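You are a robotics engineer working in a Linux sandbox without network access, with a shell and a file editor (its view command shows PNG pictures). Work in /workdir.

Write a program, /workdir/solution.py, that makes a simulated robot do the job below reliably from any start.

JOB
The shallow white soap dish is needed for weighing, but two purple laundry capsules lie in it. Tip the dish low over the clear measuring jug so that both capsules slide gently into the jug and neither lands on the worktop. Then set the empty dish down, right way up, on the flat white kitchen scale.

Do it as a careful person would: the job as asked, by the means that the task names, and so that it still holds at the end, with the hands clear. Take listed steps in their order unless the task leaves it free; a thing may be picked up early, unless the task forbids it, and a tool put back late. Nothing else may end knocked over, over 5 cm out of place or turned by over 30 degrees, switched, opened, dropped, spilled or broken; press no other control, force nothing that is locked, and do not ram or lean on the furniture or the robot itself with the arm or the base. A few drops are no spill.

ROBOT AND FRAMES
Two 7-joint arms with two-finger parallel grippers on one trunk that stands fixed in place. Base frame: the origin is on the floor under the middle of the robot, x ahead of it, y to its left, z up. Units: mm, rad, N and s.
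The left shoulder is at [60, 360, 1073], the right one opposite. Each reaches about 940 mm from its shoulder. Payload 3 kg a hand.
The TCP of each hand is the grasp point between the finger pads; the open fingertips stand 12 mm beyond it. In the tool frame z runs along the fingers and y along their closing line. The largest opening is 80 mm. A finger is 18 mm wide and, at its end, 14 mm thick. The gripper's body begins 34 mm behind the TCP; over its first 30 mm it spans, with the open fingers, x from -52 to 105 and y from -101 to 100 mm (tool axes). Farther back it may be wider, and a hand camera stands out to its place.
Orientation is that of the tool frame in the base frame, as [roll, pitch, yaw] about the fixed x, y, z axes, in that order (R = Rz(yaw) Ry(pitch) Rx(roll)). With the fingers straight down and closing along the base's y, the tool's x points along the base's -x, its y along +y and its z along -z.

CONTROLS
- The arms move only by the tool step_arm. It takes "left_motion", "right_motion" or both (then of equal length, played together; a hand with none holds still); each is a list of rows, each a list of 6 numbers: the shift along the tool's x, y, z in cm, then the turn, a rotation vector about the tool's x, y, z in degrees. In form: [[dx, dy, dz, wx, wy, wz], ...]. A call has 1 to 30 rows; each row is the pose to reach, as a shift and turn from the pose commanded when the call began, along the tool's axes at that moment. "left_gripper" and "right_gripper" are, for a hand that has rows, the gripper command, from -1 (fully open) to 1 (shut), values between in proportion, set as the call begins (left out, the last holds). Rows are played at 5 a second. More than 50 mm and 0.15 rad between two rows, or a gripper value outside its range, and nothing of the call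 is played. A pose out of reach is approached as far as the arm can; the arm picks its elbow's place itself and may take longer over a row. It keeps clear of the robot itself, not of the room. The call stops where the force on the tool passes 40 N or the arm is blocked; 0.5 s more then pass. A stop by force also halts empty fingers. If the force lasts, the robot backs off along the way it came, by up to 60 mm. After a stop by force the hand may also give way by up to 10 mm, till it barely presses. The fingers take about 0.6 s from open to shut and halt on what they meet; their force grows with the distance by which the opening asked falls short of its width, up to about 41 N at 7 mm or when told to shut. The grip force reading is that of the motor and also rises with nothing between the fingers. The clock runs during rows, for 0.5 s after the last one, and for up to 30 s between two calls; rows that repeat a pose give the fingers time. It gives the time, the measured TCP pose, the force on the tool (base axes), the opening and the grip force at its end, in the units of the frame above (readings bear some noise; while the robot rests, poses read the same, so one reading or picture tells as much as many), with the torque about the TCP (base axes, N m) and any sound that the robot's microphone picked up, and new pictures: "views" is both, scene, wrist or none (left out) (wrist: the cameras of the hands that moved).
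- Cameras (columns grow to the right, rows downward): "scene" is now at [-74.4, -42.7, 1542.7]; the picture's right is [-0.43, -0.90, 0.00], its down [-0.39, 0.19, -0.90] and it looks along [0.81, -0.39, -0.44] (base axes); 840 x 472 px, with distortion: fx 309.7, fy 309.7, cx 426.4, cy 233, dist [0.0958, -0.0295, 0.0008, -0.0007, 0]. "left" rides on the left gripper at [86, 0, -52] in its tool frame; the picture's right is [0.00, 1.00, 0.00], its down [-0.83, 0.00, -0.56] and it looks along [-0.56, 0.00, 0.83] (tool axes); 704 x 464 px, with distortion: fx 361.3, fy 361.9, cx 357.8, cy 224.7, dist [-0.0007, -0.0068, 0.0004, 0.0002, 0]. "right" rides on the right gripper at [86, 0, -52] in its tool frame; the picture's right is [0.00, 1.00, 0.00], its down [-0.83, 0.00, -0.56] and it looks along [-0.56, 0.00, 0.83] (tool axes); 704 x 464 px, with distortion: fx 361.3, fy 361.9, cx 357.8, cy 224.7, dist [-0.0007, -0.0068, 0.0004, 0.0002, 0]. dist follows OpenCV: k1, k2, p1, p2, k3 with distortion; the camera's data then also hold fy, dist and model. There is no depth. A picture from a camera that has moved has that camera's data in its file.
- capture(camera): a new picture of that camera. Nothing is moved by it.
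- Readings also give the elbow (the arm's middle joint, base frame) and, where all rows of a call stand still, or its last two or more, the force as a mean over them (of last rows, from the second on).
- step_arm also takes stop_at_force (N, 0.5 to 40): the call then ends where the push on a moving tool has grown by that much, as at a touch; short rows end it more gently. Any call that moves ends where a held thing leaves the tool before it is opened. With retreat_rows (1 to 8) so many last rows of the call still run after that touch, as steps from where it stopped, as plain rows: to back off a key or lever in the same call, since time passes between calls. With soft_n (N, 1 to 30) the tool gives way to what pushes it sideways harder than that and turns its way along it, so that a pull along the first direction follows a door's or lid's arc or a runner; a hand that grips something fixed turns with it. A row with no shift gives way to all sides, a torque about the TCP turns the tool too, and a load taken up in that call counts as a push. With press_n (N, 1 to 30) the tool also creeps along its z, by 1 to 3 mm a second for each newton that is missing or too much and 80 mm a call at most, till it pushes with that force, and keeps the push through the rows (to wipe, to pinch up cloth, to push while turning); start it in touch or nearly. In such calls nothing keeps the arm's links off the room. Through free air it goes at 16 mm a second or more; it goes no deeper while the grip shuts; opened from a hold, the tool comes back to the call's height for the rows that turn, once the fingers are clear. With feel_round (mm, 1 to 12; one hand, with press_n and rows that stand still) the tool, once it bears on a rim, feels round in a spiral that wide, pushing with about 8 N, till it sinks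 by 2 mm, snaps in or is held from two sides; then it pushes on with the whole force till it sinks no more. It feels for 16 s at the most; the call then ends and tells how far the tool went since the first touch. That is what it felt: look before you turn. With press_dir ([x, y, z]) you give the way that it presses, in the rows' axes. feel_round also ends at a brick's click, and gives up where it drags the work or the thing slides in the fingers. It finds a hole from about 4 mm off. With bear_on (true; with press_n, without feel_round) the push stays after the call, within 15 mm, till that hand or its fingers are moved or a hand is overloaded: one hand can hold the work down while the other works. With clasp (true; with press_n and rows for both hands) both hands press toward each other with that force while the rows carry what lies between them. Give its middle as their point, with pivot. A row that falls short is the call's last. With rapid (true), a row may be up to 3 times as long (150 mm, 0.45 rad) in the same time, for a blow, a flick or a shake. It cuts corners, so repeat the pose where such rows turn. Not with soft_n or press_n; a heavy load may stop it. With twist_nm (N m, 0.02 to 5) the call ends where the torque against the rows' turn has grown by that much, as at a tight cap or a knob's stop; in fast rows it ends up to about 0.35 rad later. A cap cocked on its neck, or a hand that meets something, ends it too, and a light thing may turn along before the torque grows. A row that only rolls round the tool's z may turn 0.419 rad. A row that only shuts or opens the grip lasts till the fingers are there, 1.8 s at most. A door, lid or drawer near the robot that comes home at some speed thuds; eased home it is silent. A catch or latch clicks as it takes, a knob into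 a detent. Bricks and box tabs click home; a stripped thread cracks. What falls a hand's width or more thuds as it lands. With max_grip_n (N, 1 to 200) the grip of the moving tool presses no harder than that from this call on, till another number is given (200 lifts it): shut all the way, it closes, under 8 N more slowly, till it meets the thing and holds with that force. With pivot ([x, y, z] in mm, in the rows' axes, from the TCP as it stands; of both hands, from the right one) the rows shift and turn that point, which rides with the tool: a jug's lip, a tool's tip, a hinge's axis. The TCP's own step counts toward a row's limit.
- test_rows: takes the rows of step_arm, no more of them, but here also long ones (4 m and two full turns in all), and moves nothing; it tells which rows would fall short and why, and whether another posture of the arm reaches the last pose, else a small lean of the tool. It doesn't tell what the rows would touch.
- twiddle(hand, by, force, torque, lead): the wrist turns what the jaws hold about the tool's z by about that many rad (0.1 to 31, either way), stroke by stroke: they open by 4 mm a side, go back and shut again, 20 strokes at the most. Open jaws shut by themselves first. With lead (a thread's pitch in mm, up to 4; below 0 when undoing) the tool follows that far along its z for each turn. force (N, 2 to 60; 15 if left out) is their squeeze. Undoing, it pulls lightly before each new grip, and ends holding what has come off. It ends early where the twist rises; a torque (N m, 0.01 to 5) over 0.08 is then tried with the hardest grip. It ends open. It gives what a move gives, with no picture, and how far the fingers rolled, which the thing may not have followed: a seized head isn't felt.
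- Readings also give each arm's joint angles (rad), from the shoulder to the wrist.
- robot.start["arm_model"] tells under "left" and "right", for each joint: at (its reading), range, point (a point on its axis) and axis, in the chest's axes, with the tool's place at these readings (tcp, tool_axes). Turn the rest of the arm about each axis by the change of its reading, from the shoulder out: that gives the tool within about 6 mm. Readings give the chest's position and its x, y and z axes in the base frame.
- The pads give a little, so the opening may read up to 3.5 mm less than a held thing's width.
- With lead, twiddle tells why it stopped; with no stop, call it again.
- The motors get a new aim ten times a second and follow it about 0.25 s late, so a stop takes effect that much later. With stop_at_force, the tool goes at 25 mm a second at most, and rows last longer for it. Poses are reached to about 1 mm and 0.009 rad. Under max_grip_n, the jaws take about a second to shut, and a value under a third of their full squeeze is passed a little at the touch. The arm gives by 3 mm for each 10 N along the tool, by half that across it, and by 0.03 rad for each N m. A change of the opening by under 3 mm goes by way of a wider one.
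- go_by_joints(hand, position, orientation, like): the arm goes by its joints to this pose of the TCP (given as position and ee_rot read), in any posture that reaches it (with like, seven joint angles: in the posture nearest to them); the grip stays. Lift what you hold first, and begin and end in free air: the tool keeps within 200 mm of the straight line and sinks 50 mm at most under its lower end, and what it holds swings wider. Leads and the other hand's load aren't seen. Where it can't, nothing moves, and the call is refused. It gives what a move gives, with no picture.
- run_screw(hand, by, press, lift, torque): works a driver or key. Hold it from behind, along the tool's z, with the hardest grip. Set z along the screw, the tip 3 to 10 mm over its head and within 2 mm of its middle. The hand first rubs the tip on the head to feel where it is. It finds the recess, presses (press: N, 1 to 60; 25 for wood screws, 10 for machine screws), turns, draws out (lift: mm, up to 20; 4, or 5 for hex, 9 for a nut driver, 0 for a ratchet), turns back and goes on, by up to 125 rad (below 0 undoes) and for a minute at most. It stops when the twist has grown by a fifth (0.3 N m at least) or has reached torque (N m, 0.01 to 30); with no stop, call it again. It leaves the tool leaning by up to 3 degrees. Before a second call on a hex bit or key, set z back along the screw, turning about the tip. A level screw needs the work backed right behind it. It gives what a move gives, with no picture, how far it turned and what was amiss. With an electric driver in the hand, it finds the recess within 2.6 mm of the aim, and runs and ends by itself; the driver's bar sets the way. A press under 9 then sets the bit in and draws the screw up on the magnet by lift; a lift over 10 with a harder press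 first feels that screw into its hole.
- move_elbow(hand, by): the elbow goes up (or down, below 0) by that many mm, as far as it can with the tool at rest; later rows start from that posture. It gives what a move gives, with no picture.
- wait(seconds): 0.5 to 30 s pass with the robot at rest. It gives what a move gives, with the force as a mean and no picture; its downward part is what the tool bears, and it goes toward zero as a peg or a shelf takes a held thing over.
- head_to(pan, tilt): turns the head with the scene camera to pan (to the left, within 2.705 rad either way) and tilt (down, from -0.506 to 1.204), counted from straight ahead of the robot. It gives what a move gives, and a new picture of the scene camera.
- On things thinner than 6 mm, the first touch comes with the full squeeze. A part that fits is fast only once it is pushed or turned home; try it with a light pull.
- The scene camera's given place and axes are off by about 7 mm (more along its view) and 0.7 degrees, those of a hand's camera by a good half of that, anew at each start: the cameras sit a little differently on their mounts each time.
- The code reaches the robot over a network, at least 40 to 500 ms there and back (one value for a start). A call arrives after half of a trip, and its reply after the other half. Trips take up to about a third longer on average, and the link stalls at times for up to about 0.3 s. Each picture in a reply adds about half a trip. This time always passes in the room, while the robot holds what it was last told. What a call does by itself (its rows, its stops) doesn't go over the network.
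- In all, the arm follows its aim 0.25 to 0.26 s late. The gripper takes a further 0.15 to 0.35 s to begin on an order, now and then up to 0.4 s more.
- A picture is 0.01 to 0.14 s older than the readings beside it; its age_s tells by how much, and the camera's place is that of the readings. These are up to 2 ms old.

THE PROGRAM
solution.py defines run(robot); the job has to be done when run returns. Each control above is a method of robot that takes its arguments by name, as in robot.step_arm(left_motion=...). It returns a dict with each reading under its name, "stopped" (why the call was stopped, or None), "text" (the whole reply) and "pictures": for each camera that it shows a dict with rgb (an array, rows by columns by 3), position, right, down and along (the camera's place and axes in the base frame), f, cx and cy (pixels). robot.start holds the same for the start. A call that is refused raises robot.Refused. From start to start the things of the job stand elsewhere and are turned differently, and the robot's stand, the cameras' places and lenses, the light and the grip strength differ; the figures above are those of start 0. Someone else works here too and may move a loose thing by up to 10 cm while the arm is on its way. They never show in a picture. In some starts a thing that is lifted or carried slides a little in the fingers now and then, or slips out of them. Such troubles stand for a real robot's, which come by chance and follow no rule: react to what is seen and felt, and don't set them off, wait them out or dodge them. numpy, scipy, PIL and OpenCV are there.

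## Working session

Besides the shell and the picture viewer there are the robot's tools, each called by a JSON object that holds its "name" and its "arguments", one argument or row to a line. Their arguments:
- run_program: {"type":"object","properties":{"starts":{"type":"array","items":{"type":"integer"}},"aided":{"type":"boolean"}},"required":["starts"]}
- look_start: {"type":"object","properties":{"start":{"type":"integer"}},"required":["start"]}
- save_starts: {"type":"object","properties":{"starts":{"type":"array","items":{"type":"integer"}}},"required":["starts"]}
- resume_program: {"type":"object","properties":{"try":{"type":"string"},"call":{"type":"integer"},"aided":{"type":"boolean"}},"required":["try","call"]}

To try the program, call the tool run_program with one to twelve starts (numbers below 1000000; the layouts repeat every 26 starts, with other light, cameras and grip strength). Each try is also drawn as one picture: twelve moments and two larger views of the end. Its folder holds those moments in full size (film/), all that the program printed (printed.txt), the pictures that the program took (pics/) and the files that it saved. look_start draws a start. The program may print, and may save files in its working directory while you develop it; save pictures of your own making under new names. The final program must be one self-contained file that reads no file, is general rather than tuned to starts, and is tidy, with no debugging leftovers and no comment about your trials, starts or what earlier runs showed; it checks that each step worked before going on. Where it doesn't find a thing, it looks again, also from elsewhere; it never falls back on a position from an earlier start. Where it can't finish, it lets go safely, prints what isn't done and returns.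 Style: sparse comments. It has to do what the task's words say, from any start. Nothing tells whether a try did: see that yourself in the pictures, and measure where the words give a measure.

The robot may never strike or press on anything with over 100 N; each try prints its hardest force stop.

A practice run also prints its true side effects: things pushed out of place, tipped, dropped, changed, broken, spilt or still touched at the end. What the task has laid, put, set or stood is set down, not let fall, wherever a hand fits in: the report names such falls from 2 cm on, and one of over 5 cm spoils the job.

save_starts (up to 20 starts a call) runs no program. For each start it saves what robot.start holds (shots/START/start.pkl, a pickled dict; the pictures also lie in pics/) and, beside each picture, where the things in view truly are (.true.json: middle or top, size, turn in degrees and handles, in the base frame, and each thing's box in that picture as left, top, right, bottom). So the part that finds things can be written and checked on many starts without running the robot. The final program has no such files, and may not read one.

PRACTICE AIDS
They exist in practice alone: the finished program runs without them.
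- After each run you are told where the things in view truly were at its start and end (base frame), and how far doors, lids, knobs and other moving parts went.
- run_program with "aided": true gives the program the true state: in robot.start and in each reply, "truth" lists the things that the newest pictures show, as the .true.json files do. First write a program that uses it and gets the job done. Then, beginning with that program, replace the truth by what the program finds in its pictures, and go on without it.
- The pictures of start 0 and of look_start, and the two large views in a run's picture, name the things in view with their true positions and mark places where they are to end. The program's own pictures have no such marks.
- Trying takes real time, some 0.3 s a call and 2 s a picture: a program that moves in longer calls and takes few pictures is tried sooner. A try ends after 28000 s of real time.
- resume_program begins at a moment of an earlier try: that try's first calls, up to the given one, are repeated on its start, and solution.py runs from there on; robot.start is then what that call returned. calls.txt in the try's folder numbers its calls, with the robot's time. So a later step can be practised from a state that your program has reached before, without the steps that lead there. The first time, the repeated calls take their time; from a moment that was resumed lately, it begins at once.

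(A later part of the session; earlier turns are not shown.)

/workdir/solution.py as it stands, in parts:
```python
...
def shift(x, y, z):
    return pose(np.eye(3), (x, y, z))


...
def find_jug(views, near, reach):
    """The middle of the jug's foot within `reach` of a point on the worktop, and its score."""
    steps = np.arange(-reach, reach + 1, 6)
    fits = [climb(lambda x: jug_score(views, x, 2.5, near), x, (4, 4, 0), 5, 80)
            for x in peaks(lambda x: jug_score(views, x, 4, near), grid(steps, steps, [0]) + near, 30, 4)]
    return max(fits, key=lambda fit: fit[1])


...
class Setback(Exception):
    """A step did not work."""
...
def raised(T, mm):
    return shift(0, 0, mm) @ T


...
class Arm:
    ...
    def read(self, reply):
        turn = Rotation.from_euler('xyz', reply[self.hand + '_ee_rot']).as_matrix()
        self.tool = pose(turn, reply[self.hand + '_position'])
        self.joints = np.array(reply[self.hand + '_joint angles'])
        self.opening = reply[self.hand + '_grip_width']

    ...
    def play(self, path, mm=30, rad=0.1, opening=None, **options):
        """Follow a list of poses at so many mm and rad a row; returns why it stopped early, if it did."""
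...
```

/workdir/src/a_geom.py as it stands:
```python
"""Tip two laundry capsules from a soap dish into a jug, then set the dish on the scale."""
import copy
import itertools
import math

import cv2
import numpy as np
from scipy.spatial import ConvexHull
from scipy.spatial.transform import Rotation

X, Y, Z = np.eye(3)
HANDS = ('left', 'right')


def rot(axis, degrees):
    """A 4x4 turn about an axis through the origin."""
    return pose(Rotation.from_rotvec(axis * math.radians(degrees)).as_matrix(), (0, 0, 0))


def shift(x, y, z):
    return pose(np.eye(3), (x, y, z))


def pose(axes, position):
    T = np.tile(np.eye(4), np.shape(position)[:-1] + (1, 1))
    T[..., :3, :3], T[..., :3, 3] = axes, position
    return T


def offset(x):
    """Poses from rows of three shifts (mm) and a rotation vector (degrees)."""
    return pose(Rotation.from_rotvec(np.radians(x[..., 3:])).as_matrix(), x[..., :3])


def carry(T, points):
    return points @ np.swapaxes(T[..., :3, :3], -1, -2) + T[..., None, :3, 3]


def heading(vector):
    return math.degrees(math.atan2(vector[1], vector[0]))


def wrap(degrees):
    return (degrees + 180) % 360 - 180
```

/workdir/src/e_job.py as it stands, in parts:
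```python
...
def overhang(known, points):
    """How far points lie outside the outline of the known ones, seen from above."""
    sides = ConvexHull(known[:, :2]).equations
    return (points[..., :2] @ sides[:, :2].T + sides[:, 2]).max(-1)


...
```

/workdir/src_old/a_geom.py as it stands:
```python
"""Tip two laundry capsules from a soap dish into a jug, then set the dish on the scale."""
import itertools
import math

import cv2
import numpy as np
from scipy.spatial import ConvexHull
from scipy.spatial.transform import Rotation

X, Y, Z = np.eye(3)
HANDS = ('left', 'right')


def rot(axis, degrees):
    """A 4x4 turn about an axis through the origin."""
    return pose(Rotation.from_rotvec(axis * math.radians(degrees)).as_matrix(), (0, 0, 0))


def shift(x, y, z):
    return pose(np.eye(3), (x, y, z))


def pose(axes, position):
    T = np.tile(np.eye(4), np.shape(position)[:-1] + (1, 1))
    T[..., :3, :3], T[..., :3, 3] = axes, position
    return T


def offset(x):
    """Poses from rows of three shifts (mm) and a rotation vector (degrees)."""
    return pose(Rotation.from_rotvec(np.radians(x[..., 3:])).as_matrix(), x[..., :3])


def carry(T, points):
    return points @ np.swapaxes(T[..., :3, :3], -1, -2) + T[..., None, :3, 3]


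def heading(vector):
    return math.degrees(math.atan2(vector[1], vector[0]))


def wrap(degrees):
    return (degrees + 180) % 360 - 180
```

```bash
cd /workdir && cat src/e_job.py
```

```text
from d_arm import *
# ---------------------------------------------------------------- the job

APPROACH = shift(-22, 0, 66)
WALL_SLOPE = 18
CARRY_HEIGHT = JUG_Z + 32
PINCH = 12
SAFE_BITE = 9
LIP_SETBACK = 27
RIM_CLEARANCE = 10
ATTEMPTS = 14
# The least scores at which a thing counts as seen.
DISH_SEEN, DISH_STILL_SEEN, ON_PAN_SEEN, HELD_SEEN = 3.1, 2.3, 1.3, 1.0
SCALE_SEEN, JUG_SEEN, CAPSULE_SEEN = 0.3, 0.42, 0.25


def wall_grip(side, lean):
    """The tool in the dish's frame, pinching the long wall at -x with a fingertip level with its foot."""
    height = 17.3 + 0.105 * lean
    across = 1.7 - DISH_X + (DISH_Z - height) * math.tan(math.radians(WALL_SLOPE))
    return shift(across, -6 * side, height) @ rot(Y, -WALL_SLOPE) @ rot(X, side * lean) @ rot(Z, -90 * side) @ DOWN


def alike(dish, reference):
    """The dish's pose, or the same turned by half a turn, whichever is nearer the reference."""
    return min(dish, dish @ rot(Z, 180), key=lambda T: gap(T, reference)[1])


def level_at(dish, height):
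    return shift(*dish[:2, 3], height) @ rot(Z, heading(np.cross(dish[:3, 1], Z)))


def overhang(known, points):
    """How far points lie outside the outline of the known ones, seen from above."""
    sides = ConvexHull(known[:, :2]).equations
    return (points[..., :2] @ sides[:, :2].T + sides[:, 2]).max(-1)


def note(*a):
    pass


class Job:
    def __init__(self, robot):
        self.robot = robot
        self.arms = [Arm(robot, hand) for hand in HANDS]
        self.arm = self.watcher = None
        self.dish = self.home = self.scale = self.jug = self.watched = self.level = None
        self.grip = self.pinch = self.slide = None
        self.level_known = self.holding = self.poured = self.placed = self.in_jug = self.spilt = False
        self.strays = []
        self.regrips = self.gatherings = 0

    # -- planning

    def scale_distance(self, points):
        return box_distance(self.scale, points, (SCALE_FRONT, -SCALE_Y, -np.inf), (SCALE_BACK, SCALE_Y, 0))

    def clearance(self, points):
        """How far points are from the worktop, the scale and the jug."""
        jug = points - self.jug
        radius = np.hypot(jug[..., 0], jug[..., 1])
        beside = np.minimum(radius - JUG_RIM - 16, np.maximum(radius - JUG_HANDLE, 4))
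        return np.min([jug[..., 2], self.scale_distance(points), np.maximum(beside, jug[..., 2] - JUG_Z)], 0)

    def rate(self, paths, joints=None):
        """How well the arm can follow each path (-inf: not at all), and its joints on the way."""
        arm, paths = self.arm, np.array(paths)
        angles, places, miss = arm.rehearse(paths, arm.joints if joints is None else joints)
        slack = np.minimum(angles - arm.low, arm.high - angles)
        slack[..., 3] = np.minimum(slack[..., 3], (angles[..., 3] - 0.45) / 2.5)
        slack = slack.min((1, 2))
        hand, links = carry(paths, HAND_BODY), places[:, :, 3:]
        clear = np.minimum(self.clearance(hand).min((1, 2)), self.clearance(links).min((1, 2)) - 75)
        # Only the room between the robot and its work is known to be free of walls.
        known = np.vstack([[a.shoulder for a in self.arms], jug_hull(self.jug), dish_hull(self.dish),
                           scale_hull(self.scale)])
        beyond = np.maximum(overhang(known, places[:, -1, 4:]).max(1) + 70, 0)
        crowded = np.maximum(330 - np.linalg.norm(links - self.watcher.tool[:3, 3], axis=-1).min((1, 2)), 0)
        travel = np.abs(np.diff(angles, axis=1)).sum((1, 2))
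        value = 4 * np.minimum(slack, 0.25) + np.minimum(clear, 12) / 12 - (beyond + crowded) / 200 - 0.05 * travel
        return np.where((miss < 0.01) & (slack > 0.02) & (clear > 3), value, -np.inf), angles

    def tipped(self, grip, azimuth, tilt, height=RIM_CLEARANCE):
        """The tool's pose with the dish's lip over the jug and all of dish and hand above its rim."""
        dish = rot(Z, azimuth) @ shift(-LIP_SETBACK, 0, 0) @ rot(Y, tilt) @ shift(-DISH_X, 0, -DISH_Z)
        lowest = min(dish_hull(dish)[:, 2].min(), carry(dish @ grip, HAND_BODY)[:, 2].min())
        return shift(*self.jug + Z * (JUG_Z + height - lowest)) @ dish @ grip

    def aloft(self, dish):
        """The dish level, at the height where it clears the jug."""
        return level_at(dish, self.level + CARRY_HEIGHT)

    def plan_pour(self, grip, tool, joints):
        """The best way to point the dish for pouring: value, azimuth, and tool and joints over the jug."""
        azimuths = np.arange(0, 360, 15)
        paths = [list(line(tool, self.tipped(grip, a, 0, CARRY_HEIGHT - JUG_Z), 12))
                 + [self.tipped(grip, a, tilt) for tilt in range(12, 97, 12)] for a in azimuths]
        values, angles = self.rate(paths, joints)
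        best = values.argmax()
        return values[best], azimuths[best], paths[best][11], angles[best, 11]

    def rate_landings(self, spots, grip, tool, joints):
        return self.rate([[*line(tool, self.aloft(spot) @ grip, 12), *line(self.aloft(spot) @ grip, spot @ grip, 4)]
                          for spot in spots], joints)[0]

    def plan_place(self, grip, tool, joints):
        """The best way to turn the dish on the scale: its value and yaw there."""
        yaws = np.arange(0, 360, 15)
        values = self.rate_landings([self.scale @ rot(Z, yaw) for yaw in yaws], grip, tool, joints)
        values += 0.15 * (yaws % 90 == 0)
        return values.max(), yaws[values.argmax()]

    def plan_grasp(self):
        """Choose the wall, the grip and the way round that also suit what comes after the grasp."""
        options = []
        for flip, side, lean, long_way in itertools.product((0, 180), (-1, 1), (10, 20, 28), (False, True)):
            dish, grip = self.dish @ rot(Z, flip), wall_grip(side, lean)
            above, ready = self.aloft(dish @ APPROACH) @ grip, dish @ APPROACH @ grip
            path = [*line(self.arm.tool, above, 24, long_way), *line(above, ready, 2), *line(ready, dish @ grip, 2),
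                    *line(dish @ grip, self.aloft(dish) @ grip, 3)]
            options.append((dish, grip, path))
        values, angles = self.rate([path for _, _, path in options])
        for i in np.flatnonzero(np.isfinite(values)):
            grip, tool, joints = options[i][1], options[i][2][-1], angles[i, -1]
            if not self.poured:
                value, _, tool, joints = self.plan_pour(grip, tool, joints)
                values[i] += value
            values[i] += max(self.plan_place(grip, tool, joints)[0], -5)
        if not np.isfinite(values.max()):
            raise Setback('the arm cannot reach the dish and go on with it')
        note('grasp', values.argmax(), values.round(2))
        self.dish, self.grip, path = options[values.argmax()]
        return path[:24]

    def plan_gather(self, capsule, berth, others):
        """The way to above a capsule, the tool's poses on it and at its berth, and the height between."""
        options = []
        for turn, skew, lean, flip, height, long_way in itertools.product(
                (0, 90, 180, 270), (0, -15, 15), (0, -20, 20), (-90, 90), (60, CARRY_HEIGHT), (False, True)):
            grip = shift(0, 0, 15 + abs(lean) / 10) @ rot(Y, lean) @ DOWN
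            pick, drop = capsule @ rot(Z, turn + skew) @ grip, berth @ rot(Z, flip) @ grip
            tips = carry(pick, grid([-10, 10], [-44, -27, 27, 44], [12]))
            room = min(self.scale_distance(tips).min(), np.linalg.norm(tips[:, None] - others, axis=-1).min(), 8)
            path = [*line(self.arm.tool, raised(pick, CARRY_HEIGHT), 16, long_way),
                    *line(raised(pick, CARRY_HEIGHT), pick, 4),
                    *line(raised(pick, height), raised(drop, height), 10), *line(raised(drop, height), drop, 4)]
            options.append((path, pick, drop, height, room / 2 - abs(skew) / 30 - abs(lean) / 80 - height / 400))
        values = self.rate([option[0] for option in options])[0] + [option[4] for option in options]
        if not np.isfinite(values.max()):
            raise Setback('the arm cannot reach a spilt capsule')
        path, pick, drop, height, _ = options[values.argmax()]
        return path[:16], pick, drop, height

    # -- looking

    def first_look(self):
        """Find the things roughly, choose the working hand and set the other to watch."""
        pictures = self.robot.start['pictures']
        views = [View(pictures['scene'])] + [arm.view(pictures[arm.hand]) for arm in self.arms]
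        spot = find_capsules(views)
        for azimuth in -40, 0, 40, -75, 75:
            if spot is not None:
                break
            views = [View(self.robot.head_to(pan=math.radians(azimuth), tilt=0.55)['pictures']['scene'])]
            for arm in self.arms:
                arm.play([shift(*arm.tool[:3, 3]) @ rot(Z, azimuth) @ DOWN])
                views.append(arm.look())
            spot = find_capsules(views)
        if spot is None:
            raise Setback('the capsules are nowhere to be seen')
        self.level = spot[2] - 20
        self.dish = find_dish(views, spot - 20 * Z, 25, 4)[0]
        self.scale = find_scale(views, spot, 400)[0]
        self.jug = find_jug(views, spot - 20 * Z, 400)[0]
        self.arm, self.watcher = sorted(self.arms, key=lambda arm: np.linalg.norm(arm.shoulder - spot))
        post = self.watcher.shoulder * (1, 0.55, 0) + (230, 0, self.level + 440)
        self.watcher.play([aim(post, (2 * self.jug + self.scale[:3, 3]) / 3 + 60 * Z)], 45, 0.13)
        note('first', self.dish, self.scale, self.jug)

    def set_level(self, level):
        self.level = self.jug[2] = level
        self.scale[2, 3] = level + SCALE_Z

    def look_at(self, target, distance, turn=0):
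        """Take the working hand to a viewpoint on the target, as steep as it can reach, and look."""
        arm = self.arm
        azimuth = heading(target - arm.shoulder) + turn
        goals = [aim(target - distance * (rot(Z, azimuth) @ rot(Y, pitch))[:3, 0], target) for pitch in (68, 58, 48, 38)]
        paths = [line(arm.tool, goal, 16, long_way) for goal in goals for long_way in (False, True)]
        values = self.rate(paths)[0] - 0.15 * np.arange(len(paths))
        arm.play(paths[values.argmax()] if np.isfinite(values.max()) else [arm.tool], 45, 0.13, opening=80)
        return arm.look()

    def see_dish(self, view, reach, least):
        """Look for the dish on the scale and near where it was; False if it is not seen."""
        # The scale's own edges and display would pass for a rim.
        pan = carry(self.scale, rounded(SCALE_BACK - 6, SCALE_Y - 6, 15, 6)[0])
        view = view.without(scale_hull(self.scale, 5), but=pan)
        dish, quality = find_dish([view], self.scale[:3, 3], 40, 0)
        note('onpan', dish, quality)
        if quality < ON_PAN_SEEN:
            dish, quality = find_dish([view], np.r_[self.dish[:2, 3], self.level], reach, 4 if self.level_known else 9)
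            note('dish', dish, quality)
            leans = grid([-4, 0, 4], [-4, 0, 4], [0, 5, 10], np.arange(-12, 13, 4), np.arange(-16, 17, 4), [0])
            leaning, _, better = follow_dish(view, raised(dish, DISH_Z), dish, leans, 0, np.full(6, 8.0))
            note('leaning', leaning, better)
            if leaning[2, 2] < 0.997 and better > quality + 0.2:
                dish, quality = leaning, better
            if quality < least:
                return False
        self.dish = alike(dish, self.dish)
        return True

    def loaded(self, view, dish):
        note('purple', purple_area(view, dish_hull(dish)))
        return purple_area(view, dish_hull(dish)) > 150

    def survey(self):
        """Find all the things from near by, from further viewpoints if need be."""
        for turn, distance, reach in (0, 400, 130), (-30, 440, 200), (30, 440, 260):
            view = self.look_at(0.4 * self.dish[:3, 3] + 0.6 * self.jug + 50 * Z, distance, turn)
            afar = self.watcher.look()
            scale, quality = find_scale([view, afar], np.r_[self.dish[:2, 3], self.level + SCALE_Z], 400)
            note('scale0', scale, quality)
            if quality < SCALE_SEEN:
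                continue
            self.scale = scale
            self.set_level(self.level if self.level_known else scale[2, 3] - SCALE_Z)
            if not self.see_dish(view, reach, DISH_SEEN):
                continue
            self.set_level(self.level if self.level_known else self.dish[2, 3])
            centre = np.r_[self.dish[:2, 3], self.level]
            self.jug, quality = find_jug([view], centre, 400)
            note('jug0', self.jug, quality)
            if quality > JUG_SEEN:
                self.watched = find_jug([afar], self.jug, 0)
                return self.take_stock(view)
            self.jug = find_jug([view, afar], centre, 400)[0]
        raise Setback('the dish, the jug and the scale are not all to be seen')

    def take_stock(self, view):
        """See where the capsules are and how far the job has come."""
        self.poured = not self.loaded(view, self.dish)
        self.placed = self.poured and np.hypot(*(self.dish - self.scale)[:2, 3]) < 30
        bottom = jug_hull(self.jug, 50)
        self.in_jug = purple_area(view, bottom) > 400
        spots = purple_spots(view.without(bottom).without(dish_hull(self.dish, 38)), self.level + CAPSULE_Z / 2)
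        self.strays = [spot for spot, area in spots if 300 < area < 5000 and np.linalg.norm(spot - self.jug) < 450]
        self.spilt |= bool(self.strays)
        note('state', self.poured, self.placed, purple_area(view, bottom), len(self.strays), *self.watched, spots)

    def check_grip(self):
        """Look how the dish sits in the fingers now; returns that view."""
        arm = self.arm
        if arm.opening < 1.5:
            raise Setback('the dish has slipped out of the fingers')
        view = arm.look()
        slides = self.slide + grid(np.arange(-12, 13, 2), [0], np.arange(-6, 11, 2), [0], np.arange(-20, 21, 2), [0])
        dish, slide, quality = follow_dish(view, arm.tool, arm.tool @ np.linalg.inv(self.pinch), slides,
                                           self.slide, np.array([3, 0.7, 3, 1.5, 4, 0.7]))
        if quality > HELD_SEEN:
            self.grip, self.slide = np.linalg.inv(dish) @ arm.tool, slide * (1, 0, 1, 0, 1, 0)
        note('held', dish, quality, slide, self.bite())
        return view

    def in_hand(self):
        return self.arm.tool @ np.linalg.inv(self.grip)

    def bite(self):
        """How far the fingertips reach down the dish's wall."""
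        return DISH_Z - (self.grip @ shift(0, 0, 12))[2, 3]

    def check_jug(self):
        """Have the watching hand confirm that the jug stands as it did at the survey."""
        view = self.watcher.look()
        place, quality = find_jug([view], self.watched[0], 0)
        note('watch', place, quality, np.linalg.norm(place - self.watched[0]), quality / self.watched[1])
        if np.linalg.norm(place - self.watched[0]) > 18 or quality < 0.65 * self.watched[1]:
            self.jug = find_jug([view], self.jug, 120)[0]
            raise Setback('the jug is no longer where it was')

    def check_scale(self, view):
        """Refit the scale under the held dish; `view` is the holding hand's."""
        views = [view.without(dish_hull(self.in_hand())) for view in (view, self.watcher.look())]
        scale, quality = find_scale(views, self.scale[:3, 3], 120)
        note('scale', scale, quality)
        if quality < SCALE_SEEN:
            raise Setback('the scale is not to be seen')
        distance, angle = gap(scale, self.scale)
        if distance > 18 or angle > 0.2:
            self.scale = scale
            self.set_level(self.level)
            raise Moved('the scale has been moved')

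    # -- the steps

    def pick_up(self):
        arm = self.arm
        arm.move(self.plan_grasp(), 45, 0.13, opening=PINCH)
        for stand_off in APPROACH, shift(-3, 0, 9):
            planned = self.dish
            if not self.see_dish(arm.look(), 30, DISH_STILL_SEEN):
                raise Setback('the dish is no longer where it was')
            distance, angle = gap(planned, self.dish)
            if distance > 25 or angle > 0.3:
                raise Setback('the dish has been moved')
            arm.move([self.dish @ stand_off @ self.grip], 20)
        goal = self.dish @ self.grip
        arm.play([goal @ shift(0, 0, 2)], 2, stop_at_force=3)
        note('touch', arm.tool[2, 3] - goal[2, 3])
        if arm.tool[2, 3] > goal[2, 3] + 4:
            raise Setback('the fingers met something on their way to the dish')
        arm.play([arm.tool] * 2 + [arm.tool @ shift(0, 0, 0.8)] * 3, opening=0, max_grip_n=200)
        if not 1.5 < arm.opening < 7:
            raise Setback('the fingers did not close on the wall of the dish')
        if not self.level_known:
            self.set_level(self.dish[2, 3])
            self.level_known, self.home = True, self.dish
        self.holding, self.placed, self.pinch, self.slide = True, False, self.grip, np.zeros(6)
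        arm.move([raised(arm.tool, CARRY_HEIGHT)], 20)

    def pour(self):
        arm = self.arm
        self.check_grip()
        value, azimuth = self.plan_pour(self.grip, arm.tool, arm.joints)[:2]
        note('pour', value, azimuth)
        if not np.isfinite(value):
            raise Setback('the arm cannot tip the dish over the jug')
        for stage in [(0, CARRY_HEIGHT - JUG_Z)], [(22, 26), (44, 16)]:
            arm.move([self.tipped(self.grip, azimuth, *step) for step in stage], 20, 0.09)
            self.check_jug()
            self.check_grip()
            if self.bite() < SAFE_BITE and self.regrips < 2:
                self.regrips += 1
                raise Setback('the dish is sliding out of the fingers')
        for start, goal in (48, 76), (80, 92), (96, 104):
            path = [self.tipped(self.grip, azimuth, tilt) for tilt in range(start, goal + 1, 2)]
            arm.move(path + path[-1:] * 2, 10, 0.04)
            self.poured = not self.loaded(self.check_grip(), self.in_hand())
            if self.poured:
                return self.level_off()
        raise Setback('a capsule stays in the dish')

    def level_off(self):
        """Bring the held dish level, clear of everything on the worktop."""
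        dish = self.in_hand()
        path = []
        for T in line(dish, self.aloft(dish), 8):
            lowest = min(dish_hull(T)[:, 2].min(), carry(T @ self.grip, HAND_BODY)[:, 2].min())
            path.append(raised(T @ self.grip, max(self.level + CARRY_HEIGHT - lowest, 0) * (T[2, 2] < 0.95)))
        self.arm.move(path, 25, 0.14)

    def set_down(self, spot, check=lambda view: None):
        """Stand the held dish at a spot; `check` gets the hand's views on the way down."""
        arm = self.arm
        arm.move([self.aloft(spot) @ self.grip], 30, 0.12)
        for height in 35, 10:
            check(self.check_grip())
            arm.move([raised(spot, height) @ self.grip], 25)
        if not arm.play([raised(spot, -8) @ self.grip], 3, stop_at_force=3):
            raise Setback('the dish met nothing to stand on')
        note('down', self.in_hand(), spot)
        if arm.opening < 1.5 or self.in_hand()[2, 3] > spot[2, 3] + 8:
            raise Setback('the dish did not come down as it should')
        arm.play([arm.tool] + [raised(arm.tool, 1.5)] * 4, opening=PINCH)
        self.dish, self.holding = spot, False
        self.withdraw()

    def withdraw(self):
        """Take the empty fingers back along their length, then above the jug."""
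        arm = self.arm
        back = arm.tool @ shift(0, 0, -30)
        arm.move([back], 12)
        arm.move([raised(back, max(self.level + CARRY_HEIGHT + 50 - back[2, 3], 0))], 35)

    def place(self):
        value, yaw = self.plan_place(self.grip, self.arm.tool, self.arm.joints)
        note('place', value, yaw)
        if not np.isfinite(value):
            raise Setback('the arm cannot reach the scale')
        self.set_down(self.scale @ rot(Z, yaw), self.check_scale)

    def put_back(self):
        """Stand the held dish on the worktop, at or near its first place."""
        moves = grid(np.arange(-100, 101, 20), np.arange(-100, 101, 20), [0])
        # Only what lies between the things is known to be worktop.
        known = np.vstack([dish_hull(self.home), jug_hull(self.jug), scale_hull(self.scale)])
        moves = moves[overhang(known, self.home[:3, 3] + moves) < -25]
        spots = [shift(*move) @ alike(self.home, self.dish) for move in moves]
        room = np.array([self.clearance(carry(spot, rounded(DISH_X, DISH_Y, DISH_CORNER, 8, 15 * Z)[0])).min()
                         for spot in spots])
        values = np.maximum(self.rate_landings(spots, self.grip, self.arm.tool, self.arm.joints), -20)
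        self.set_down(spots[np.argmax(values + room - np.linalg.norm(moves, axis=1) / 20)])

    def gather(self):
        """Lay a spilt capsule back into the dish."""
        arm = self.arm
        spot = self.strays[self.gatherings % len(self.strays)]
        self.gatherings += 1
        view = self.look_at(0.7 * spot + 0.3 * self.dish[:3, 3], 300)
        support = self.level + SCALE_Z * (self.scale_distance(spot[None])[0] < 0)
        capsule, quality = find_capsule(view.without(dish_hull(self.dish)), np.r_[spot[:2], support])
        note('capsule', capsule, quality)
        if quality < CAPSULE_SEEN:
            raise Setback('a spilt capsule is no longer to be seen')
        berths = [self.dish @ shift(0, y, 9) for y in (-28, 28)]
        berth = min(berths, key=lambda T: purple_area(view, carry(T, grid([-35, 35], [-25, 25], [10]))))
        others = [carry(self.dish, rounded(DISH_X, DISH_Y, DISH_CORNER, 20, 6 * Z)[0])]
        others += [stray + rounded(r, r, r, 4)[0] - 4 * Z for stray in self.strays if stray is not spot for r in (10, 22)]
        way, pick, drop, height = self.plan_gather(capsule, berth, np.vstack(others))
        arm.move(way, 45, 0.13, opening=54)
        arm.move([raised(pick, 40)], 25)
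        arm.move([pick], 5, stop_at_force=4)
        arm.set_opening(0, max_grip_n=14)
        note('gathered', arm.opening)
        if arm.opening < 12:
            raise Setback('the fingers did not close on the capsule')
        arm.move([raised(pick, height), raised(drop, height), raised(drop, 25)], 20)
        arm.play([raised(drop, -6)], 3, stop_at_force=3)
        note('laid', arm.tool[2, 3] - drop[2, 3], arm.opening)
        arm.set_opening(arm.opening + 8, max_grip_n=200)
        self.withdraw()

    def regroup(self, keep_hold):
        """After a setback, get to a state from which the job can go on."""
        arm = self.arm
        if self.holding and arm.opening > 1.5:
            self.level_off()
            if not keep_hold:
                self.put_back()
        elif arm is not None:
            if self.holding:
                self.dish, self.holding = level_at(self.in_hand(), self.level), False
            if arm.tool[2, 3] < self.level + CARRY_HEIGHT:
                arm.set_opening(max(arm.opening + 4, PINCH), max_grip_n=200)
                self.withdraw()

    def advance(self):
        """Do the next part of the job; True once the survey shows nothing more to do."""
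        if self.arm is None:
            self.first_look()
        if not self.holding:
            self.survey()
            if self.strays and self.gatherings < 5:
                self.gather()
                return False
            if self.placed:
                return True
            self.pick_up()
        if not self.poured:
            self.pour()
        self.place()
        return False

    def report(self):
        if self.spilt:
            print('A capsule fell outside the jug on the way.')
        if self.strays or not (self.poured and self.in_jug):
            print('Not done: the capsules are not both in the jug.')
        if not self.placed:
            print('Not done: the empty dish was not seen standing on the scale.')
        if self.placed and self.in_jug and not self.strays:
            print('The capsules are in the jug and the empty dish stands on the scale.')


def run(robot):
    job = Job(robot)
    trouble = None
    for attempt in range(ATTEMPTS, -3, -1):
        try:
            if trouble:
                job.regroup(keep_hold=isinstance(trouble, Moved) and attempt > 0)
                trouble = None
            if attempt <= 0 or job.advance():
                break
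        except (Setback, robot.Refused) as error:
            print('Setback:', error)
            note('SETBACK', error)
            trouble = error
    job.report()
```

```bash
cd /workdir && cat src/b_vision.py src/c_things.py
```

```text
from a_geom import *
# ---------------------------------------------------------------- pictures

# Outline of the black finger pad as the hand camera sees it: tool x, y beyond the opening, z.
PAD = np.array([(6.6, 11.3, 11.2), (6.6, 0.2, 11.1), (4.6, -0.5, 10.3), (2.6, 0.2, 9.5),
                (-0.4, -0.3, 10.8), (-5.4, -0.1, 9.8), (-8.4, 0.2, 5.4), (-4.4, 0.2, 0.7),
                (-7.4, 0.0, 0.1), (-11.4, 1.6, -4.4), (-11.4, 10.3, -4.4), (6.6, 10.3, -4.4)])
FINGER = np.array([(x, y, z) for x in (-11, 11)
                   for y, z in ((-1, 14), (18, 14), (-1, -4), (24, -4), (12, -34), (36, -34))])


class View:
    """A picture with its camera; `mount` corrects the camera's reported pose."""

    def __init__(self, picture, mount=np.eye(4)):
        axes = np.array([picture['right'], picture['down'], picture['along']]).T
        self.pose = pose(axes, picture['position']) @ mount
        self.lens = np.array([[picture['f'], 0, picture['cx']],
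                              [0, picture.get('fy', picture['f']), picture['cy']], [0, 0, 1]])
        self.dist = np.array(picture.get('dist', np.zeros(5)), float)
        self.rgb = picture['rgb'][..., :3].astype(np.float32) + 6
        self.open = np.ones(self.rgb.shape[:2], bool)
        self.maps = {}

    def project(self, points):
        x, y, z = np.moveaxis(carry(np.linalg.inv(self.pose), points).astype(np.float32), -1, 0)
        ahead = z > 5
        x, y = x / np.maximum(z, 5), y / np.maximum(z, 5)
        k1, k2, p1, p2 = map(float, self.dist[:4])
        r = np.minimum(x * x + y * y, 3)
        gain = 1 + r * (k1 + k2 * r)
        u = x * gain + 2 * p1 * x * y + p2 * (r + 2 * x * x)
        v = y * gain + 2 * p2 * x * y + p1 * (r + 2 * y * y)
        (f, _, cx), (_, fy, cy) = self.lens[:2].tolist()
        return np.where(ahead, u * f + cx, -1e3), v * fy + cy

    def rays(self, pixels):
        flat = cv2.undistortPoints(np.array(pixels, float).reshape(-1, 1, 2), self.lens, self.dist)[:, 0]
        rays = np.c_[flat, np.ones(len(flat))] @ self.pose[:3, :3].T
        return rays / np.linalg.norm(rays, axis=1, keepdims=True)

    def region(self, points):
        """The pixels inside the outline of these points."""
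        pixels = np.c_[self.project(points)]
        pixels = pixels[pixels[:, 0] != -1e3].clip(-2e4, 2e4).round().astype(np.int32)
        mask = np.zeros(self.open.shape, np.uint8)
        if len(pixels) > 2:
            cv2.fillConvexPoly(mask, cv2.convexHull(pixels), 1)
        return mask > 0

    def without(self, points, but=np.zeros((0, 3))):
        """This view with the outline of some points blanked, save for that of some others."""
        view = copy.copy(self)
        view.open, view.maps = self.open & (~self.region(points) | self.region(but)), {}
        return view

    def channel(self, name, blur):
        """A log intensity or colour ratio; NaN where the view is blocked."""
        if (name, blur) not in self.maps:
            red, green, blue = np.moveaxis(np.log(cv2.GaussianBlur(self.rgb, (0, 0), blur)), -1, 0)
            image = {'light': (red + green + blue) / 3, 'tint': green - red,
                     'purple': (red + blue) / 2 - green}[name]
            if name == 'tint':
                # Closing wipes out the jug's red graduation marks.
                image = cv2.morphologyEx(image, cv2.MORPH_CLOSE, cv2.getStructuringElement(cv2.MORPH_ELLIPSE, (11, 11)))
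            image = image - np.median(image[::4, ::4])
            self.maps[name, blur] = np.where(self.open, image, np.nan).astype(np.float32)
        return self.maps[name, blur]

    def on_plane(self, pixel, height):
        ray, eye = self.rays([pixel])[0], self.pose[:3, 3]
        return eye + ray * (height - eye[2]) / min(ray[2], -0.01)

    def distance(self, point):
        return float(np.linalg.norm(point - self.pose[:3, 3]))

    def blur(self, near, mm):
        """The blur, in coarse steps, that spans so many mm at a point."""
        pixels = mm * self.lens[0, 0] / self.distance(near)
        return 2 ** (round(2 * math.log2(np.clip(pixels, 0.7, 16))) / 2)

    def sample(self, name, blur, points):
        u, v = self.project(points.reshape(-1, points.shape[-2], 3))
        return cv2.remap(self.channel(name, blur), u, v, cv2.INTER_LINEAR,
                         borderValue=np.nan).reshape(points.shape[:-1])


def outline(corners, count):
    """Evenly spaced points round a closed flat polygon."""
    loop = np.vstack([corners, corners[:1]])
    run = np.r_[0, np.linalg.norm(np.diff(loop, axis=0), axis=1).cumsum()]
    at = (np.arange(count) + 0.5) * run[-1] / count
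    return np.stack([np.interp(at, run, c) for c in loop.T], -1)


def climb(score, start, spread, rounds=12, batch=160):
    """Maximise a batched score by sampling round the best candidates so far."""
    random = np.random.default_rng(0)
    best, top = np.array(start, float), -np.inf
    mean, cover = best, np.diag(np.square(spread, dtype=float))
    for _ in range(rounds):
        trial = np.vstack([best, random.multivariate_normal(mean, cover, batch)])
        values = score(trial)
        elite = trial[np.argsort(-values)[:batch // 8]]
        best, top = elite[0], values.max()
        cover = 0.25 * cover + 0.75 * (elite - mean).T @ (elite - mean) / len(elite)
        mean = elite.mean(0)
    return best, float(top)


def grid(*ranges):
    return np.stack(np.meshgrid(*ranges, indexing='ij'), -1).reshape(-1, len(ranges)).astype(float)


def peaks(score, trial, apart, count):
    """The best few rows of trial that differ from each other by more than `apart`."""
    values = np.concatenate([score(trial[i:i + 4000]) for i in range(0, len(trial), 4000)])
    found = []
    while len(found) < count and np.isfinite(values.max()):
        found.append(trial[values.argmax()])
        values[(np.abs(trial - found[-1]) <= apart).all(1)] = -np.inf
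    return found


def calibrate(picture, tool, opening):
    """The correction of a hand camera's pose that puts the finger pads where they are seen."""
    view = View(picture)
    edge = outline(PAD, 70)
    sight = carry(np.linalg.inv(tool), view.pose[None, :3, 3])
    inside, outside = [], []
    for side in (-1, 1):
        points = (edge + Y * opening / 2) * (1, side, 1)
        normals = side * np.cross(points - sight, np.roll(points, -1, 0) - np.roll(points, 1, 0))
        normals /= np.linalg.norm(normals, axis=1, keepdims=True)
        inside.append(points - 0.4 * normals)
        outside.append(points + 0.4 * normals)
    probes = carry(np.linalg.inv(view.pose) @ tool, np.vstack(inside + outside))

    def error(x):
        return offset(np.c_[x[:, :3], np.zeros((len(x), 2)), x[:, 3]])

    def score(x, blur):
        dark, light = np.split(view.sample('light', blur, carry(view.pose @ error(x), probes)), 2, -1)
        return np.nan_to_num(np.tanh((light - dark) * blur / 0.3)).mean(-1)

    steps = np.arange(-10, 10.1, 1)
    x = peaks(lambda x: score(x, 2.0), grid(steps, steps, 1.4 * steps, [0]), 0, 1)[0]
    x, quality = climb(lambda x: score(x, 1.0), x, (0.7, 0.7, 1.5, 0.4))
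    return np.linalg.inv(error(x[None])[0]), quality
from b_vision import *
# ---------------------------------------------------------------- finding the things

# Dish frame: origin under its middle, x across it, y along it.
DISH_X, DISH_Y, DISH_Z, DISH_CORNER, RIM_BAND = 44.7, 62.2, 24.0, 25.0, 3.0
# Scale frame: origin on the middle of its pan, x away from the display.
SCALE_FRONT, SCALE_BACK, SCALE_Y, SCALE_Z = -130.0, 89.0, 85.0, 18.0
JUG_FOOT, JUG_RIM, JUG_Z, JUG_HANDLE = 47.5, 59.5, 145.0, 102.0
CAPSULE_SIDE, CAPSULE_Z = 38.5, 19.0
PURPLE = 0.13
RUN = 4


def rounded(half_x, half_y, radius, runs, centre=(0, 0, 0)):
    """Points and outward normals round a rounded rectangle, in runs of RUN points."""
    turn = np.radians(np.arange(2.5, 360, 5))
    out = np.c_[np.cos(turn), np.sin(turn), 0 * turn]
    points = outline(np.sign(out) * (half_x - radius, half_y - radius, 0) + radius * out, runs * RUN)
    normals = np.cross(np.roll(points, -1, 0) - np.roll(points, 1, 0), Z)
    return points + centre, normals / np.linalg.norm(normals, axis=1, keepdims=True)


def contrast(view, name, points, normals, mm, near):
    """How much higher a channel is inside an edge than outside it, per run; 0 where unseen."""
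    blur = view.blur(near, mm)
    gap = 1.3 * blur * view.distance(near) / view.lens[0, 0] * normals
    step = view.sample(name, blur, points - gap) - view.sample(name, blur, points + gap)
    return np.nan_to_num(step).reshape(len(points), -1, RUN).mean(-1)


def edge_contrast(view, poses, edge, mm, near):
    normals = edge[1] @ np.swapaxes(poses[:, :3, :3], 1, 2)
    return contrast(view, 'light', carry(poses, edge[0]), normals, mm, near)


def standing(x):
    """Upright poses from rows of x, y, z and yaw."""
    return offset(np.c_[x[:, :3], np.zeros((len(x), 2)), x[:, 3]])


def dish_score(views, poses, mm, near, runs=28):
    outer = rounded(DISH_X, DISH_Y, DISH_CORNER, runs, DISH_Z * Z)
    inner = rounded(DISH_X - RIM_BAND, DISH_Y - RIM_BAND, DISH_CORNER - RIM_BAND, runs, DISH_Z * Z)
    total = 0
    for view in views:
        step = edge_contrast(view, poses, outer, mm, near)
        total += np.arcsinh(np.maximum(step, -0.5 * step) / 0.04).mean(-1)
        if mm < 1.5:
            total += np.arcsinh(-edge_contrast(view, poses, inner, mm, near) / 0.03).mean(-1) * 0.7
    return total / len(views)


def scale_score(views, poses, mm, near, runs=24, marks=True):
    body = rounded((SCALE_BACK - SCALE_FRONT) / 2, SCALE_Y, 19, runs, X * (SCALE_FRONT + SCALE_BACK) / 2)
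    total = 0
    for view in views:
        total += np.tanh(edge_contrast(view, poses, body, mm, near) / 0.25).mean(-1)
        if marks:
            for mark in rounded(9, 9, 9, 3, (-106, -56, 0)), rounded(12, 30, 1, 6, (-106, -1.5, 0)):
                total -= 0.25 * np.tanh(edge_contrast(view, poses, mark, mm, near) / 0.25).mean(-1)
    return total / len(views)


def jug_score(views, feet, mm, near):
    """The clear jug tints what lies behind it green: score that step along its outline."""
    along = np.linspace(-1, 1, 5 * RUN)
    levels = np.r_[0 * along, 0 * along + 1, 0 * along + 1, 0.5 + 0.45 * along, 0.5 + 0.45 * along]
    total = 0
    for view in views:
        east, north, height = (view.pose[:3, 3] - feet).T[..., None]
        flare = JUG_FOOT + (JUG_RIM - JUG_FOOT) * height / JUG_Z
        side = np.arccos(np.minimum(flare / np.hypot(east, north), 0.9))
        turn = np.arctan2(north, east) + np.hstack(
            [side * along, math.pi + (math.pi - side) * along, side * along, side + 0 * along, 0 * along - side])
        normals = np.stack([np.cos(turn), np.sin(turn), 0 * turn], -1)
        points = feet[:, None] + normals * (JUG_FOOT + (JUG_RIM - JUG_FOOT) * levels)[:, None]
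        points[..., 2] += JUG_Z * levels
        step = contrast(view, 'tint', points, normals, mm, near)
        step[:, 10:15] *= -1
        total += (np.tanh(step / 0.015) / (1 + (step / 0.1) ** 2)).mean(-1)
    return total / len(views)


def purple_blobs(view):
    """Pixel centre and area of each purple patch, the largest first."""
    mask = (view.channel('purple', 1.0) > PURPLE).astype(np.uint8)
    count, labels = cv2.connectedComponents(cv2.dilate(mask, np.ones((7, 7), np.uint8)))
    blobs = [np.argwhere((labels == i) & (mask > 0))[:, ::-1] for i in range(1, count)]
    return sorted([(b.mean(0), len(b)) for b in blobs if len(b) >= 25], key=lambda b: -b[1])


def find_capsules(views):
    """Where two cameras' sight lines to a purple patch of the right size meet, or None."""
    lines = [(view, view.rays([centre])[0], area) for view in views for centre, area in purple_blobs(view)[:3]]
    best, most = None, 0
    for (a, ray_a, area_a), (b, ray_b, area_b) in itertools.combinations(lines, 2):
        if a is b or abs(ray_a @ ray_b) > 0.98:
            continue
        s, t = np.linalg.lstsq(np.c_[ray_a, -ray_b], b.pose[:3, 3] - a.pose[:3, 3], rcond=None)[0]
        p, q = a.pose[:3, 3] + s * ray_a, b.pose[:3, 3] + t * ray_b
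        sizes = area_a * (s / a.lens[0, 0]) ** 2, area_b * (t / b.lens[0, 0]) ** 2
        weight = min(area_a, area_b)
        if min(s, t) > 80 and np.linalg.norm(p - q) < 35 and 300 < min(sizes) and max(sizes) < 9000 and weight > most:
            best, most = (p + q) / 2, weight
    return best


def find_dish(views, near, reach, rise):
    """The upright dish within `reach` of a point and about `rise` of its height: pose and score."""
    steps = np.arange(-reach, reach + 1, 5)
    trial = grid(steps, steps, (-rise, 0, rise) if rise > 5 else [0], np.arange(0, 180, 9)) + np.r_[near, 0]
    lift, fits = min(rise, 4), []
    for x in peaks(lambda x: dish_score(views, standing(x), 3, near, 12), trial, (10, 10, 10, 15), 5):
        x = climb(lambda x: dish_score(views, standing(x), 1.4, near), x, (3, 3, lift, 4), 6)[0]
        fits.append(climb(lambda x: dish_score(views, standing(x), 0.5, near), x, (1, 1, lift / 2, 1), 8))
    x, quality = max(fits, key=lambda fit: fit[1])
    return standing(x[None])[0], quality


def find_scale(views, near, reach):
    """The scale within `reach` of a point at the height of its top: pose and score."""
    steps = np.arange(-reach, reach + 1, 14)
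    trial = grid(steps, steps, [0], np.arange(0, 180, 9)) + np.r_[near, 0]
    middle = shift(-(SCALE_FRONT + SCALE_BACK) / 2, 0, 0)
    fits = []
    for x in peaks(lambda x: scale_score(views, standing(x) @ middle, 7, near, 10, False), trial, (30, 30, 1, 20), 4):
        x = climb(lambda x: scale_score(views, standing(x) @ middle, 4, near, 24, False), x, (7, 7, 3, 5), 6)[0]
        for turn in 0, 180:
            fits.append(climb(lambda x: scale_score(views, standing(x) @ middle, 1.5, near),
                              x + (0, 0, 0, turn), (2, 2, 2, 1), 6))
    x, quality = max(fits, key=lambda fit: fit[1])
    return standing(x[None])[0] @ middle, quality


def find_jug(views, near, reach):
    """The middle of the jug's foot within `reach` of a point on the worktop, and its score."""
    steps = np.arange(-reach, reach + 1, 6)
    fits = [climb(lambda x: jug_score(views, x, 2.5, near), x, (4, 4, 0), 5, 80)
            for x in peaks(lambda x: jug_score(views, x, 4, near), grid(steps, steps, [0]) + near, 30, 4)]
    return max(fits, key=lambda fit: fit[1])


def follow_dish(view, frame, dish, trial, expected, spread):
    """Refit a dish that has shifted and turned about `frame`, likely by `expected` +- `spread`."""
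    local = np.linalg.inv(frame) @ dish
    near = (dish @ shift(0, 0, DISH_Z))[:3, 3]

    def score(x, mm, runs=44):
        doubt = np.log1p(np.square((x - expected) / spread)).sum(-1)
        return dish_score([view], frame @ offset(x) @ local, mm, near, runs) - 0.05 * doubt

    fits = []
    for x in peaks(lambda x: score(x, 1.2, 16), trial, 3, 3):
        x = climb(lambda x: score(x, 0.8), x, np.minimum(spread, 1.5), 6, 96)[0]
        fits.append(climb(lambda x: score(x, 0.35), x, np.minimum(spread, 1.5) / 3, 8, 96))
    x, quality = max(fits, key=lambda fit: fit[1])
    return frame @ offset(x) @ local, x, quality


def find_capsule(view, near):
    """A capsule lying at about this point: the pose of its underside."""
    points, normals = rounded(CAPSULE_SIDE / 2, CAPSULE_SIDE / 2, 7, 12, CAPSULE_Z / 2 * Z)

    def score(x):
        poses = standing(x)
        turned = normals @ np.swapaxes(poses[:, :3, :3], 1, 2)
        return np.tanh(contrast(view, 'purple', carry(poses, points), turned, 2, near) / 0.2).mean(-1)

    steps = np.arange(-30, 31, 3)
    x = peaks(score, grid(steps, steps, [0], np.arange(0, 90, 10)) + np.r_[near, 0], 0, 1)[0]
    x, quality = climb(score, x, (2, 2, 0, 5), 6)
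    return standing(x[None])[0], quality


def purple_spots(view, height):
    """Place and area (square mm) of each purple patch, taken to lie at a height."""
    spots = [(view.on_plane(pixel, height), area) for pixel, area in purple_blobs(view)]
    return [(spot, area * (view.distance(spot) / view.lens[0, 0]) ** 2) for spot, area in spots]


def purple_area(view, hull):
    """Square mm of purple within the outline of these points."""
    mask = cv2.morphologyEx((view.channel('purple', 1.0) > PURPLE).astype(np.uint8), cv2.MORPH_OPEN, np.ones((5, 5)))
    return mask[view.region(hull)].sum() * (view.distance(hull.mean(0)) / view.lens[0, 0]) ** 2


def dish_hull(dish, height=DISH_Z):
    foot = rounded(DISH_X - 8, DISH_Y - 8, DISH_CORNER - 8, 6)[0]
    rim = rounded(DISH_X, DISH_Y, DISH_CORNER, 6)[0]
    return carry(dish, np.vstack([foot, rim + DISH_Z * Z, rim + height * Z]))


def jug_hull(foot, height=JUG_Z):
    radii = {z: np.interp(z, (0, JUG_Z), (JUG_FOOT, JUG_RIM)) for z in (0, height)}
    return foot + np.vstack([rounded(r, r, r, 6, z * Z)[0] for z, r in radii.items()])


def scale_hull(scale, margin=0):
    return carry(scale, grid([SCALE_FRONT - margin, SCALE_BACK + margin],
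                             [-SCALE_Y - margin, SCALE_Y + margin], [-SCALE_Z, 0]))


def box_distance(frame, points, low, high):
    """How far points are outside a box with these corners in a frame."""
    local = carry(np.linalg.inv(frame), points)
    return np.maximum(low - local, local - high).max(-1)
```

```bash
cd /workdir && cat dev/build.py dev/shim.py dev/summ.py dev/x_trouble.py; ls runs dev
```

```text
import sys,re,glob
src=''
for f in sorted(glob.glob('/workdir/src/*.py')):
    t=open(f).read(); t=re.sub(r'^from [a-e]_\w+ import \*\n','\n\n',t); src+=t
if len(sys.argv)>1 and sys.argv[1]=='dev':
    src+=open('/workdir/dev/shim.py').read()
    for extra in sys.argv[2:]: src+=open(extra).read()
else:
    src=re.sub(r'def note\(\*a\):\n    pass\n\n\n','',src); src=re.sub(r'^ *note\(.*\n','',src,flags=re.M)
open('/workdir/solution.py','w').write(src)


import pickle, traceback, time
LOG = []; TRUE = {}; FH = []
def fmt(a):
    if isinstance(a, np.ndarray) and a.shape == (4, 4):
        return '<%.1f %.1f %.1f|%.1f %.1f %.1f>' % (*a[:3, 3], *Rotation.from_matrix(a[:3, :3]).as_euler('xyz', True))
    if isinstance(a, np.ndarray): return np.array2string(a, precision=1 if a.size < 4 else 2, suppress_small=True, max_line_width=400)
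    if isinstance(a, (float, np.floating)): return '%.2f' % a
    return str(a)
def note(*a):
    a = tuple(str(x) if isinstance(x, Exception) else x for x in a)
    LOG.append(('note', a)); FH[0].write(' '.join(fmt(x) for x in a) + '\n'); FH[0].flush()
class Spy:
    def __init__(s, robot):
        s.robot = robot; s.Refused = robot.Refused; s.start = robot.start; LOG.append(('start', {}, robot.start)); s.tell('start', robot.start); s.n = 0
    def tell(s, name, r):
        tr = r.get('truth') or []
        if isinstance(tr, dict): tr = tr['things']
        t = ' '.join('%s%s/%s/%s' % (x['name'][:4], x.get('centre', x.get('top')), x.get('yaw'), x.get('tilt')) for x in tr if x['name'] in ('soap dish', 'laundry capsule', 'measuring jug', 'kitchen scale pan')).replace('.0', '').replace(', ', ' ')
        if t and r.get('pictures'): FH[0].write('      T %s %s\n' % (name, t))
    def __getattr__(s, name):
        f = getattr(s.robot, name)
        def g(**k):
            r = f(**k); s.n += 1; LOG.append((name, k, r))
            heard = [l for l in r['text'].split('\n') if 'heard' in l]
            if name == 'step_arm':
                h = 'left' if 'left_motion' in k else 'right'
                FH[0].write('    #%d t%.1f %s n%d p%s q%s w%.1f F%s %s %s\n' % (s.n, r['t'], h, len(k[h + '_motion']), r[h + '_position'], np.round(r[h + '_joint angles'], 2).tolist(), r[h + '_grip_width'], r[h + '_force'], r['stopped'] or '', heard or ''))
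            elif heard: FH[0].write('    #%d %s\n' % (s.n, heard))
            s.tell('#%d %s' % (s.n, k.get('camera')), r)
            return r
        return g
_run = run
def run(robot):
    FH.append(open('log.txt', 'w'))
    try: _run(Spy(robot))
    except Exception: FH[0].write(traceback.format_exc()); print(traceback.format_exc()[-300:])
    finally:
        FH[0].close(); pickle.dump(LOG, open('log.pkl', 'wb'))
from lib import *
for d in sys.argv[1:]:
    d=d.rstrip('/').split('/')[-1]; L=runlog(d); out=[]; tr={}; t=0; prev={}
    for e in L:
        if e[0]!='note':
            r=e[2]; t=r.get('t',t); new=things(r)
            for k in ('measuring jug','kitchen scale pan'):
                if k in new and k in tr and np.linalg.norm(np.subtract(new[k].get('centre') or new[k]['top'],tr[k].get('centre') or tr[k]['top']))>6: out.append('[%s MOVED t%.0f]'%(k,t))
            tr.update(new); continue
        a=e[1]
        def err(p,q): return np.hypot(*(np.array(p)[:2]-np.array(q)[:2]))
        if a[0].startswith('SETBACK'): out.append('[t%.0f %s]'%(t,str(a[1])[:70]))
        if a[0]=='watch': out.append('w%.2f/%.0f'%(a[4],a[3]))
        if a[0]=='leaning' and a[1][2,2]<0.997: out.append('lean%.0f:%.1f'%(np.degrees(np.arccos(a[1][2,2])),a[2]))
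        if a[0] in('capsule','gathered','laid'): out.append(a[0]+'%.2f'%a[-1]+('/%.1f'%a[1] if a[0]=='laid' else ''))
        if a[0]=='jug0': out.append('j%.2f'%a[2]+('/%.0f'%err(a[1],jug_true(tr)) if tr else ''))
        if a[0] in('scale0','scale'): out.append('s%.2f'%a[2]+('/%.0f'%err(a[1][:3,3],tr['kitchen scale pan']['top']) if tr else ''))
        if a[0]=='dish' or a[0]=='onpan' and a[2]>0.9: out.append(a[0][0]+'%.1f'%a[2]+('/%.0f'%err(a[1][:3,3],tr['soap dish']['centre']) if tr else ''))
        if a[0]=='held': out.append('b%.0f'%a[4]+('!' if a[2]<1 else '')+('(%+.0f°)'%a[3][4] if abs(a[3][4])>2.5 else ''))
        if a[0]=='purple' and 0<a[1]<1500: out.append('p%.0f'%a[1])
        if a[0]=='touch': out.append('T%.1f'%a[1])
        if a[0]=='state' and (a[1] or a[4]): out.append('state%d%d/%.0f/%.0f'%a[1:5])
    print(d,' '.join(out))


_plain = _run
def _run(robot):
    """Practice only: stage a trouble, then let the normal loop deal with it."""
    global Job
    job = Job(robot); job.first_look(); job.survey(); arm = job.arm
    kind = KIND[int(round(job.dish[0, 3] + job.dish[1, 3])) % len(KIND)] if not isinstance(KIND, str) else KIND
    rng = np.random.default_rng(int(abs(job.dish[0, 3]) * 100))
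    note('SETBACK', 'STAGE ' + kind)
    if kind == 'spill':
        job.pick_up(); home = job.dish
        def tip(t, h=8):
            d = home @ shift(-15, 0, 0) @ rot(Y, t) @ shift(-DISH_X, 0, -DISH_Z)
            low = min(dish_hull(d)[:, 2].min(), carry(d @ job.grip, HAND_BODY)[:, 2].min())
            return raised(d @ job.grip, job.level + h - low)
        arm.play([tip(0, 40)] + [tip(t, 25) for t in range(10, 91, 5)], 20, 0.07)
        arm.play([raised(arm.tool, 40)]); job.level_off()
        job.set_down(home @ shift(-85, rng.uniform(-15, 15), 0) @ rot(Z, rng.uniform(-15, 15)))
    if kind == 'lean':
        job.pick_up(); home = job.dish
        spot = alike(job.scale, home); spot = job.scale @ shift(rng.uniform(-40, 0), -SCALE_Y - rng.uniform(15, 35), 0) @ np.linalg.inv(job.scale) @ spot
        job.set_down(spot)
    if kind == 'scale':
        job.pick_up(); job.pour(); job.scale = job.scale @ shift(rng.uniform(-60, 0), -60, 0) @ rot(Z, 20)
    if kind == 'jug':
        d = job.scale[:3, :3] @ (-40, 45, 0); job.pick_up(); job.jug = job.jug + d; job.watched = (job.watched[0] + d, job.watched[1])
    if kind == 'dish':
        job.dish = job.dish @ shift(30, 70, 0) @ rot(Z, 15); job.survey, keep = (lambda: setattr(job, 'survey', keep)), job.survey
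    Job = lambda robot: job
    _plain(robot)
dev:
base.py
build.py
cal1.py
ex1.py
ex2.py
ex3.py
ex4.py
ex5.py
fing.py
jugset.pkl
jugset.py
kin.py
lib.py
mont.py
ortho.py
pad1.py
room.py
shim.py
study.py
study2.py
studylib.py
summ.py
t_cal.py
t_creep.py
t_dims.py
t_h2.py
t_held.py
t_j1.py
t_j2.py
t_j3.py
t_j4.py
t_on.py
t_ortho.py
t_plan.py
t_plan0.py
t_pur.py
t_room.py
t_start.py
t_v1.py
t_v2.py
x_depth.py
x_model.py
x_resume.py
x_tmp.py
x_trouble.py

runs:
002_start1
004_start1
005_start1
006_start1
007_start5
008_start3
009_start107
009_start133
009_start29
009_start3
009_start55
009_start81
010_start0
010_start2
011_start107
011_start2
011_start3
012_start26
012_start27
012_start28
012_start30
012_start31
012_start32
013_start33
013_start34
013_start35
013_start36
013_start37
013_start38
013_start39
013_start40
014_start41
014_start42
014_start54
015_start36
```

```bash
cd /workdir && python3 - <<'E'
import re
p='src/e_job.py'; s=open(p).read()
s=s.replace("berths = [self.dish @ shift(0, y, 9) for y in (-28, 28)]","berths = [self.dish @ shift(0, y, 13) for y in (-28, 28)]")
s=s.replace("""        arm.play([raised(drop, -6)], 3, stop_at_force=3)""","""        arm.play([raised(drop, -10)], 3, stop_at_force=3)""")
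s=s.replace("""        moves = moves[overhang(known, self.home[:3, 3] + moves) < -25]
""","""        moves = moves[(overhang(known, self.home[:3, 3] + moves) < -25) | ~moves.any(1)]
""")
s=s.replace("""        if np.linalg.norm(place - self.watched[0]) > 18 or quality < 0.65 * self.watched[1]:
            self.jug = find_jug([view], self.jug, 120)[0]
            raise Setback('the jug is no longer where it was')
""","""        if np.linalg.norm(place - self.watched[0]) < 18 and quality > 0.65 * self.watched[1]:
            return
        place = find_jug([view], self.watched[0], 120)[0]
        # A jug that is merely hard to see is worth one new survey, no more.
        if np.linalg.norm(place - self.watched[0]) > 18 or not self.doubted:
            self.jug, self.doubted = place, True
            raise Setback('the jug is not seen where it was')
""")
s=s.replace("""        self.level_known = self.holding = self.poured = self.placed = self.in_jug = self.spilt = False
""","""        self.level_known = self.doubted = False
        self.holding = self.poured = self.placed = self.in_jug = self.spilt = False
""")
open(p,'w').write(s)
E
python3 dev/build.py dev && python3 -m py_compile solution.py && echo ok
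```

```text
ok
```

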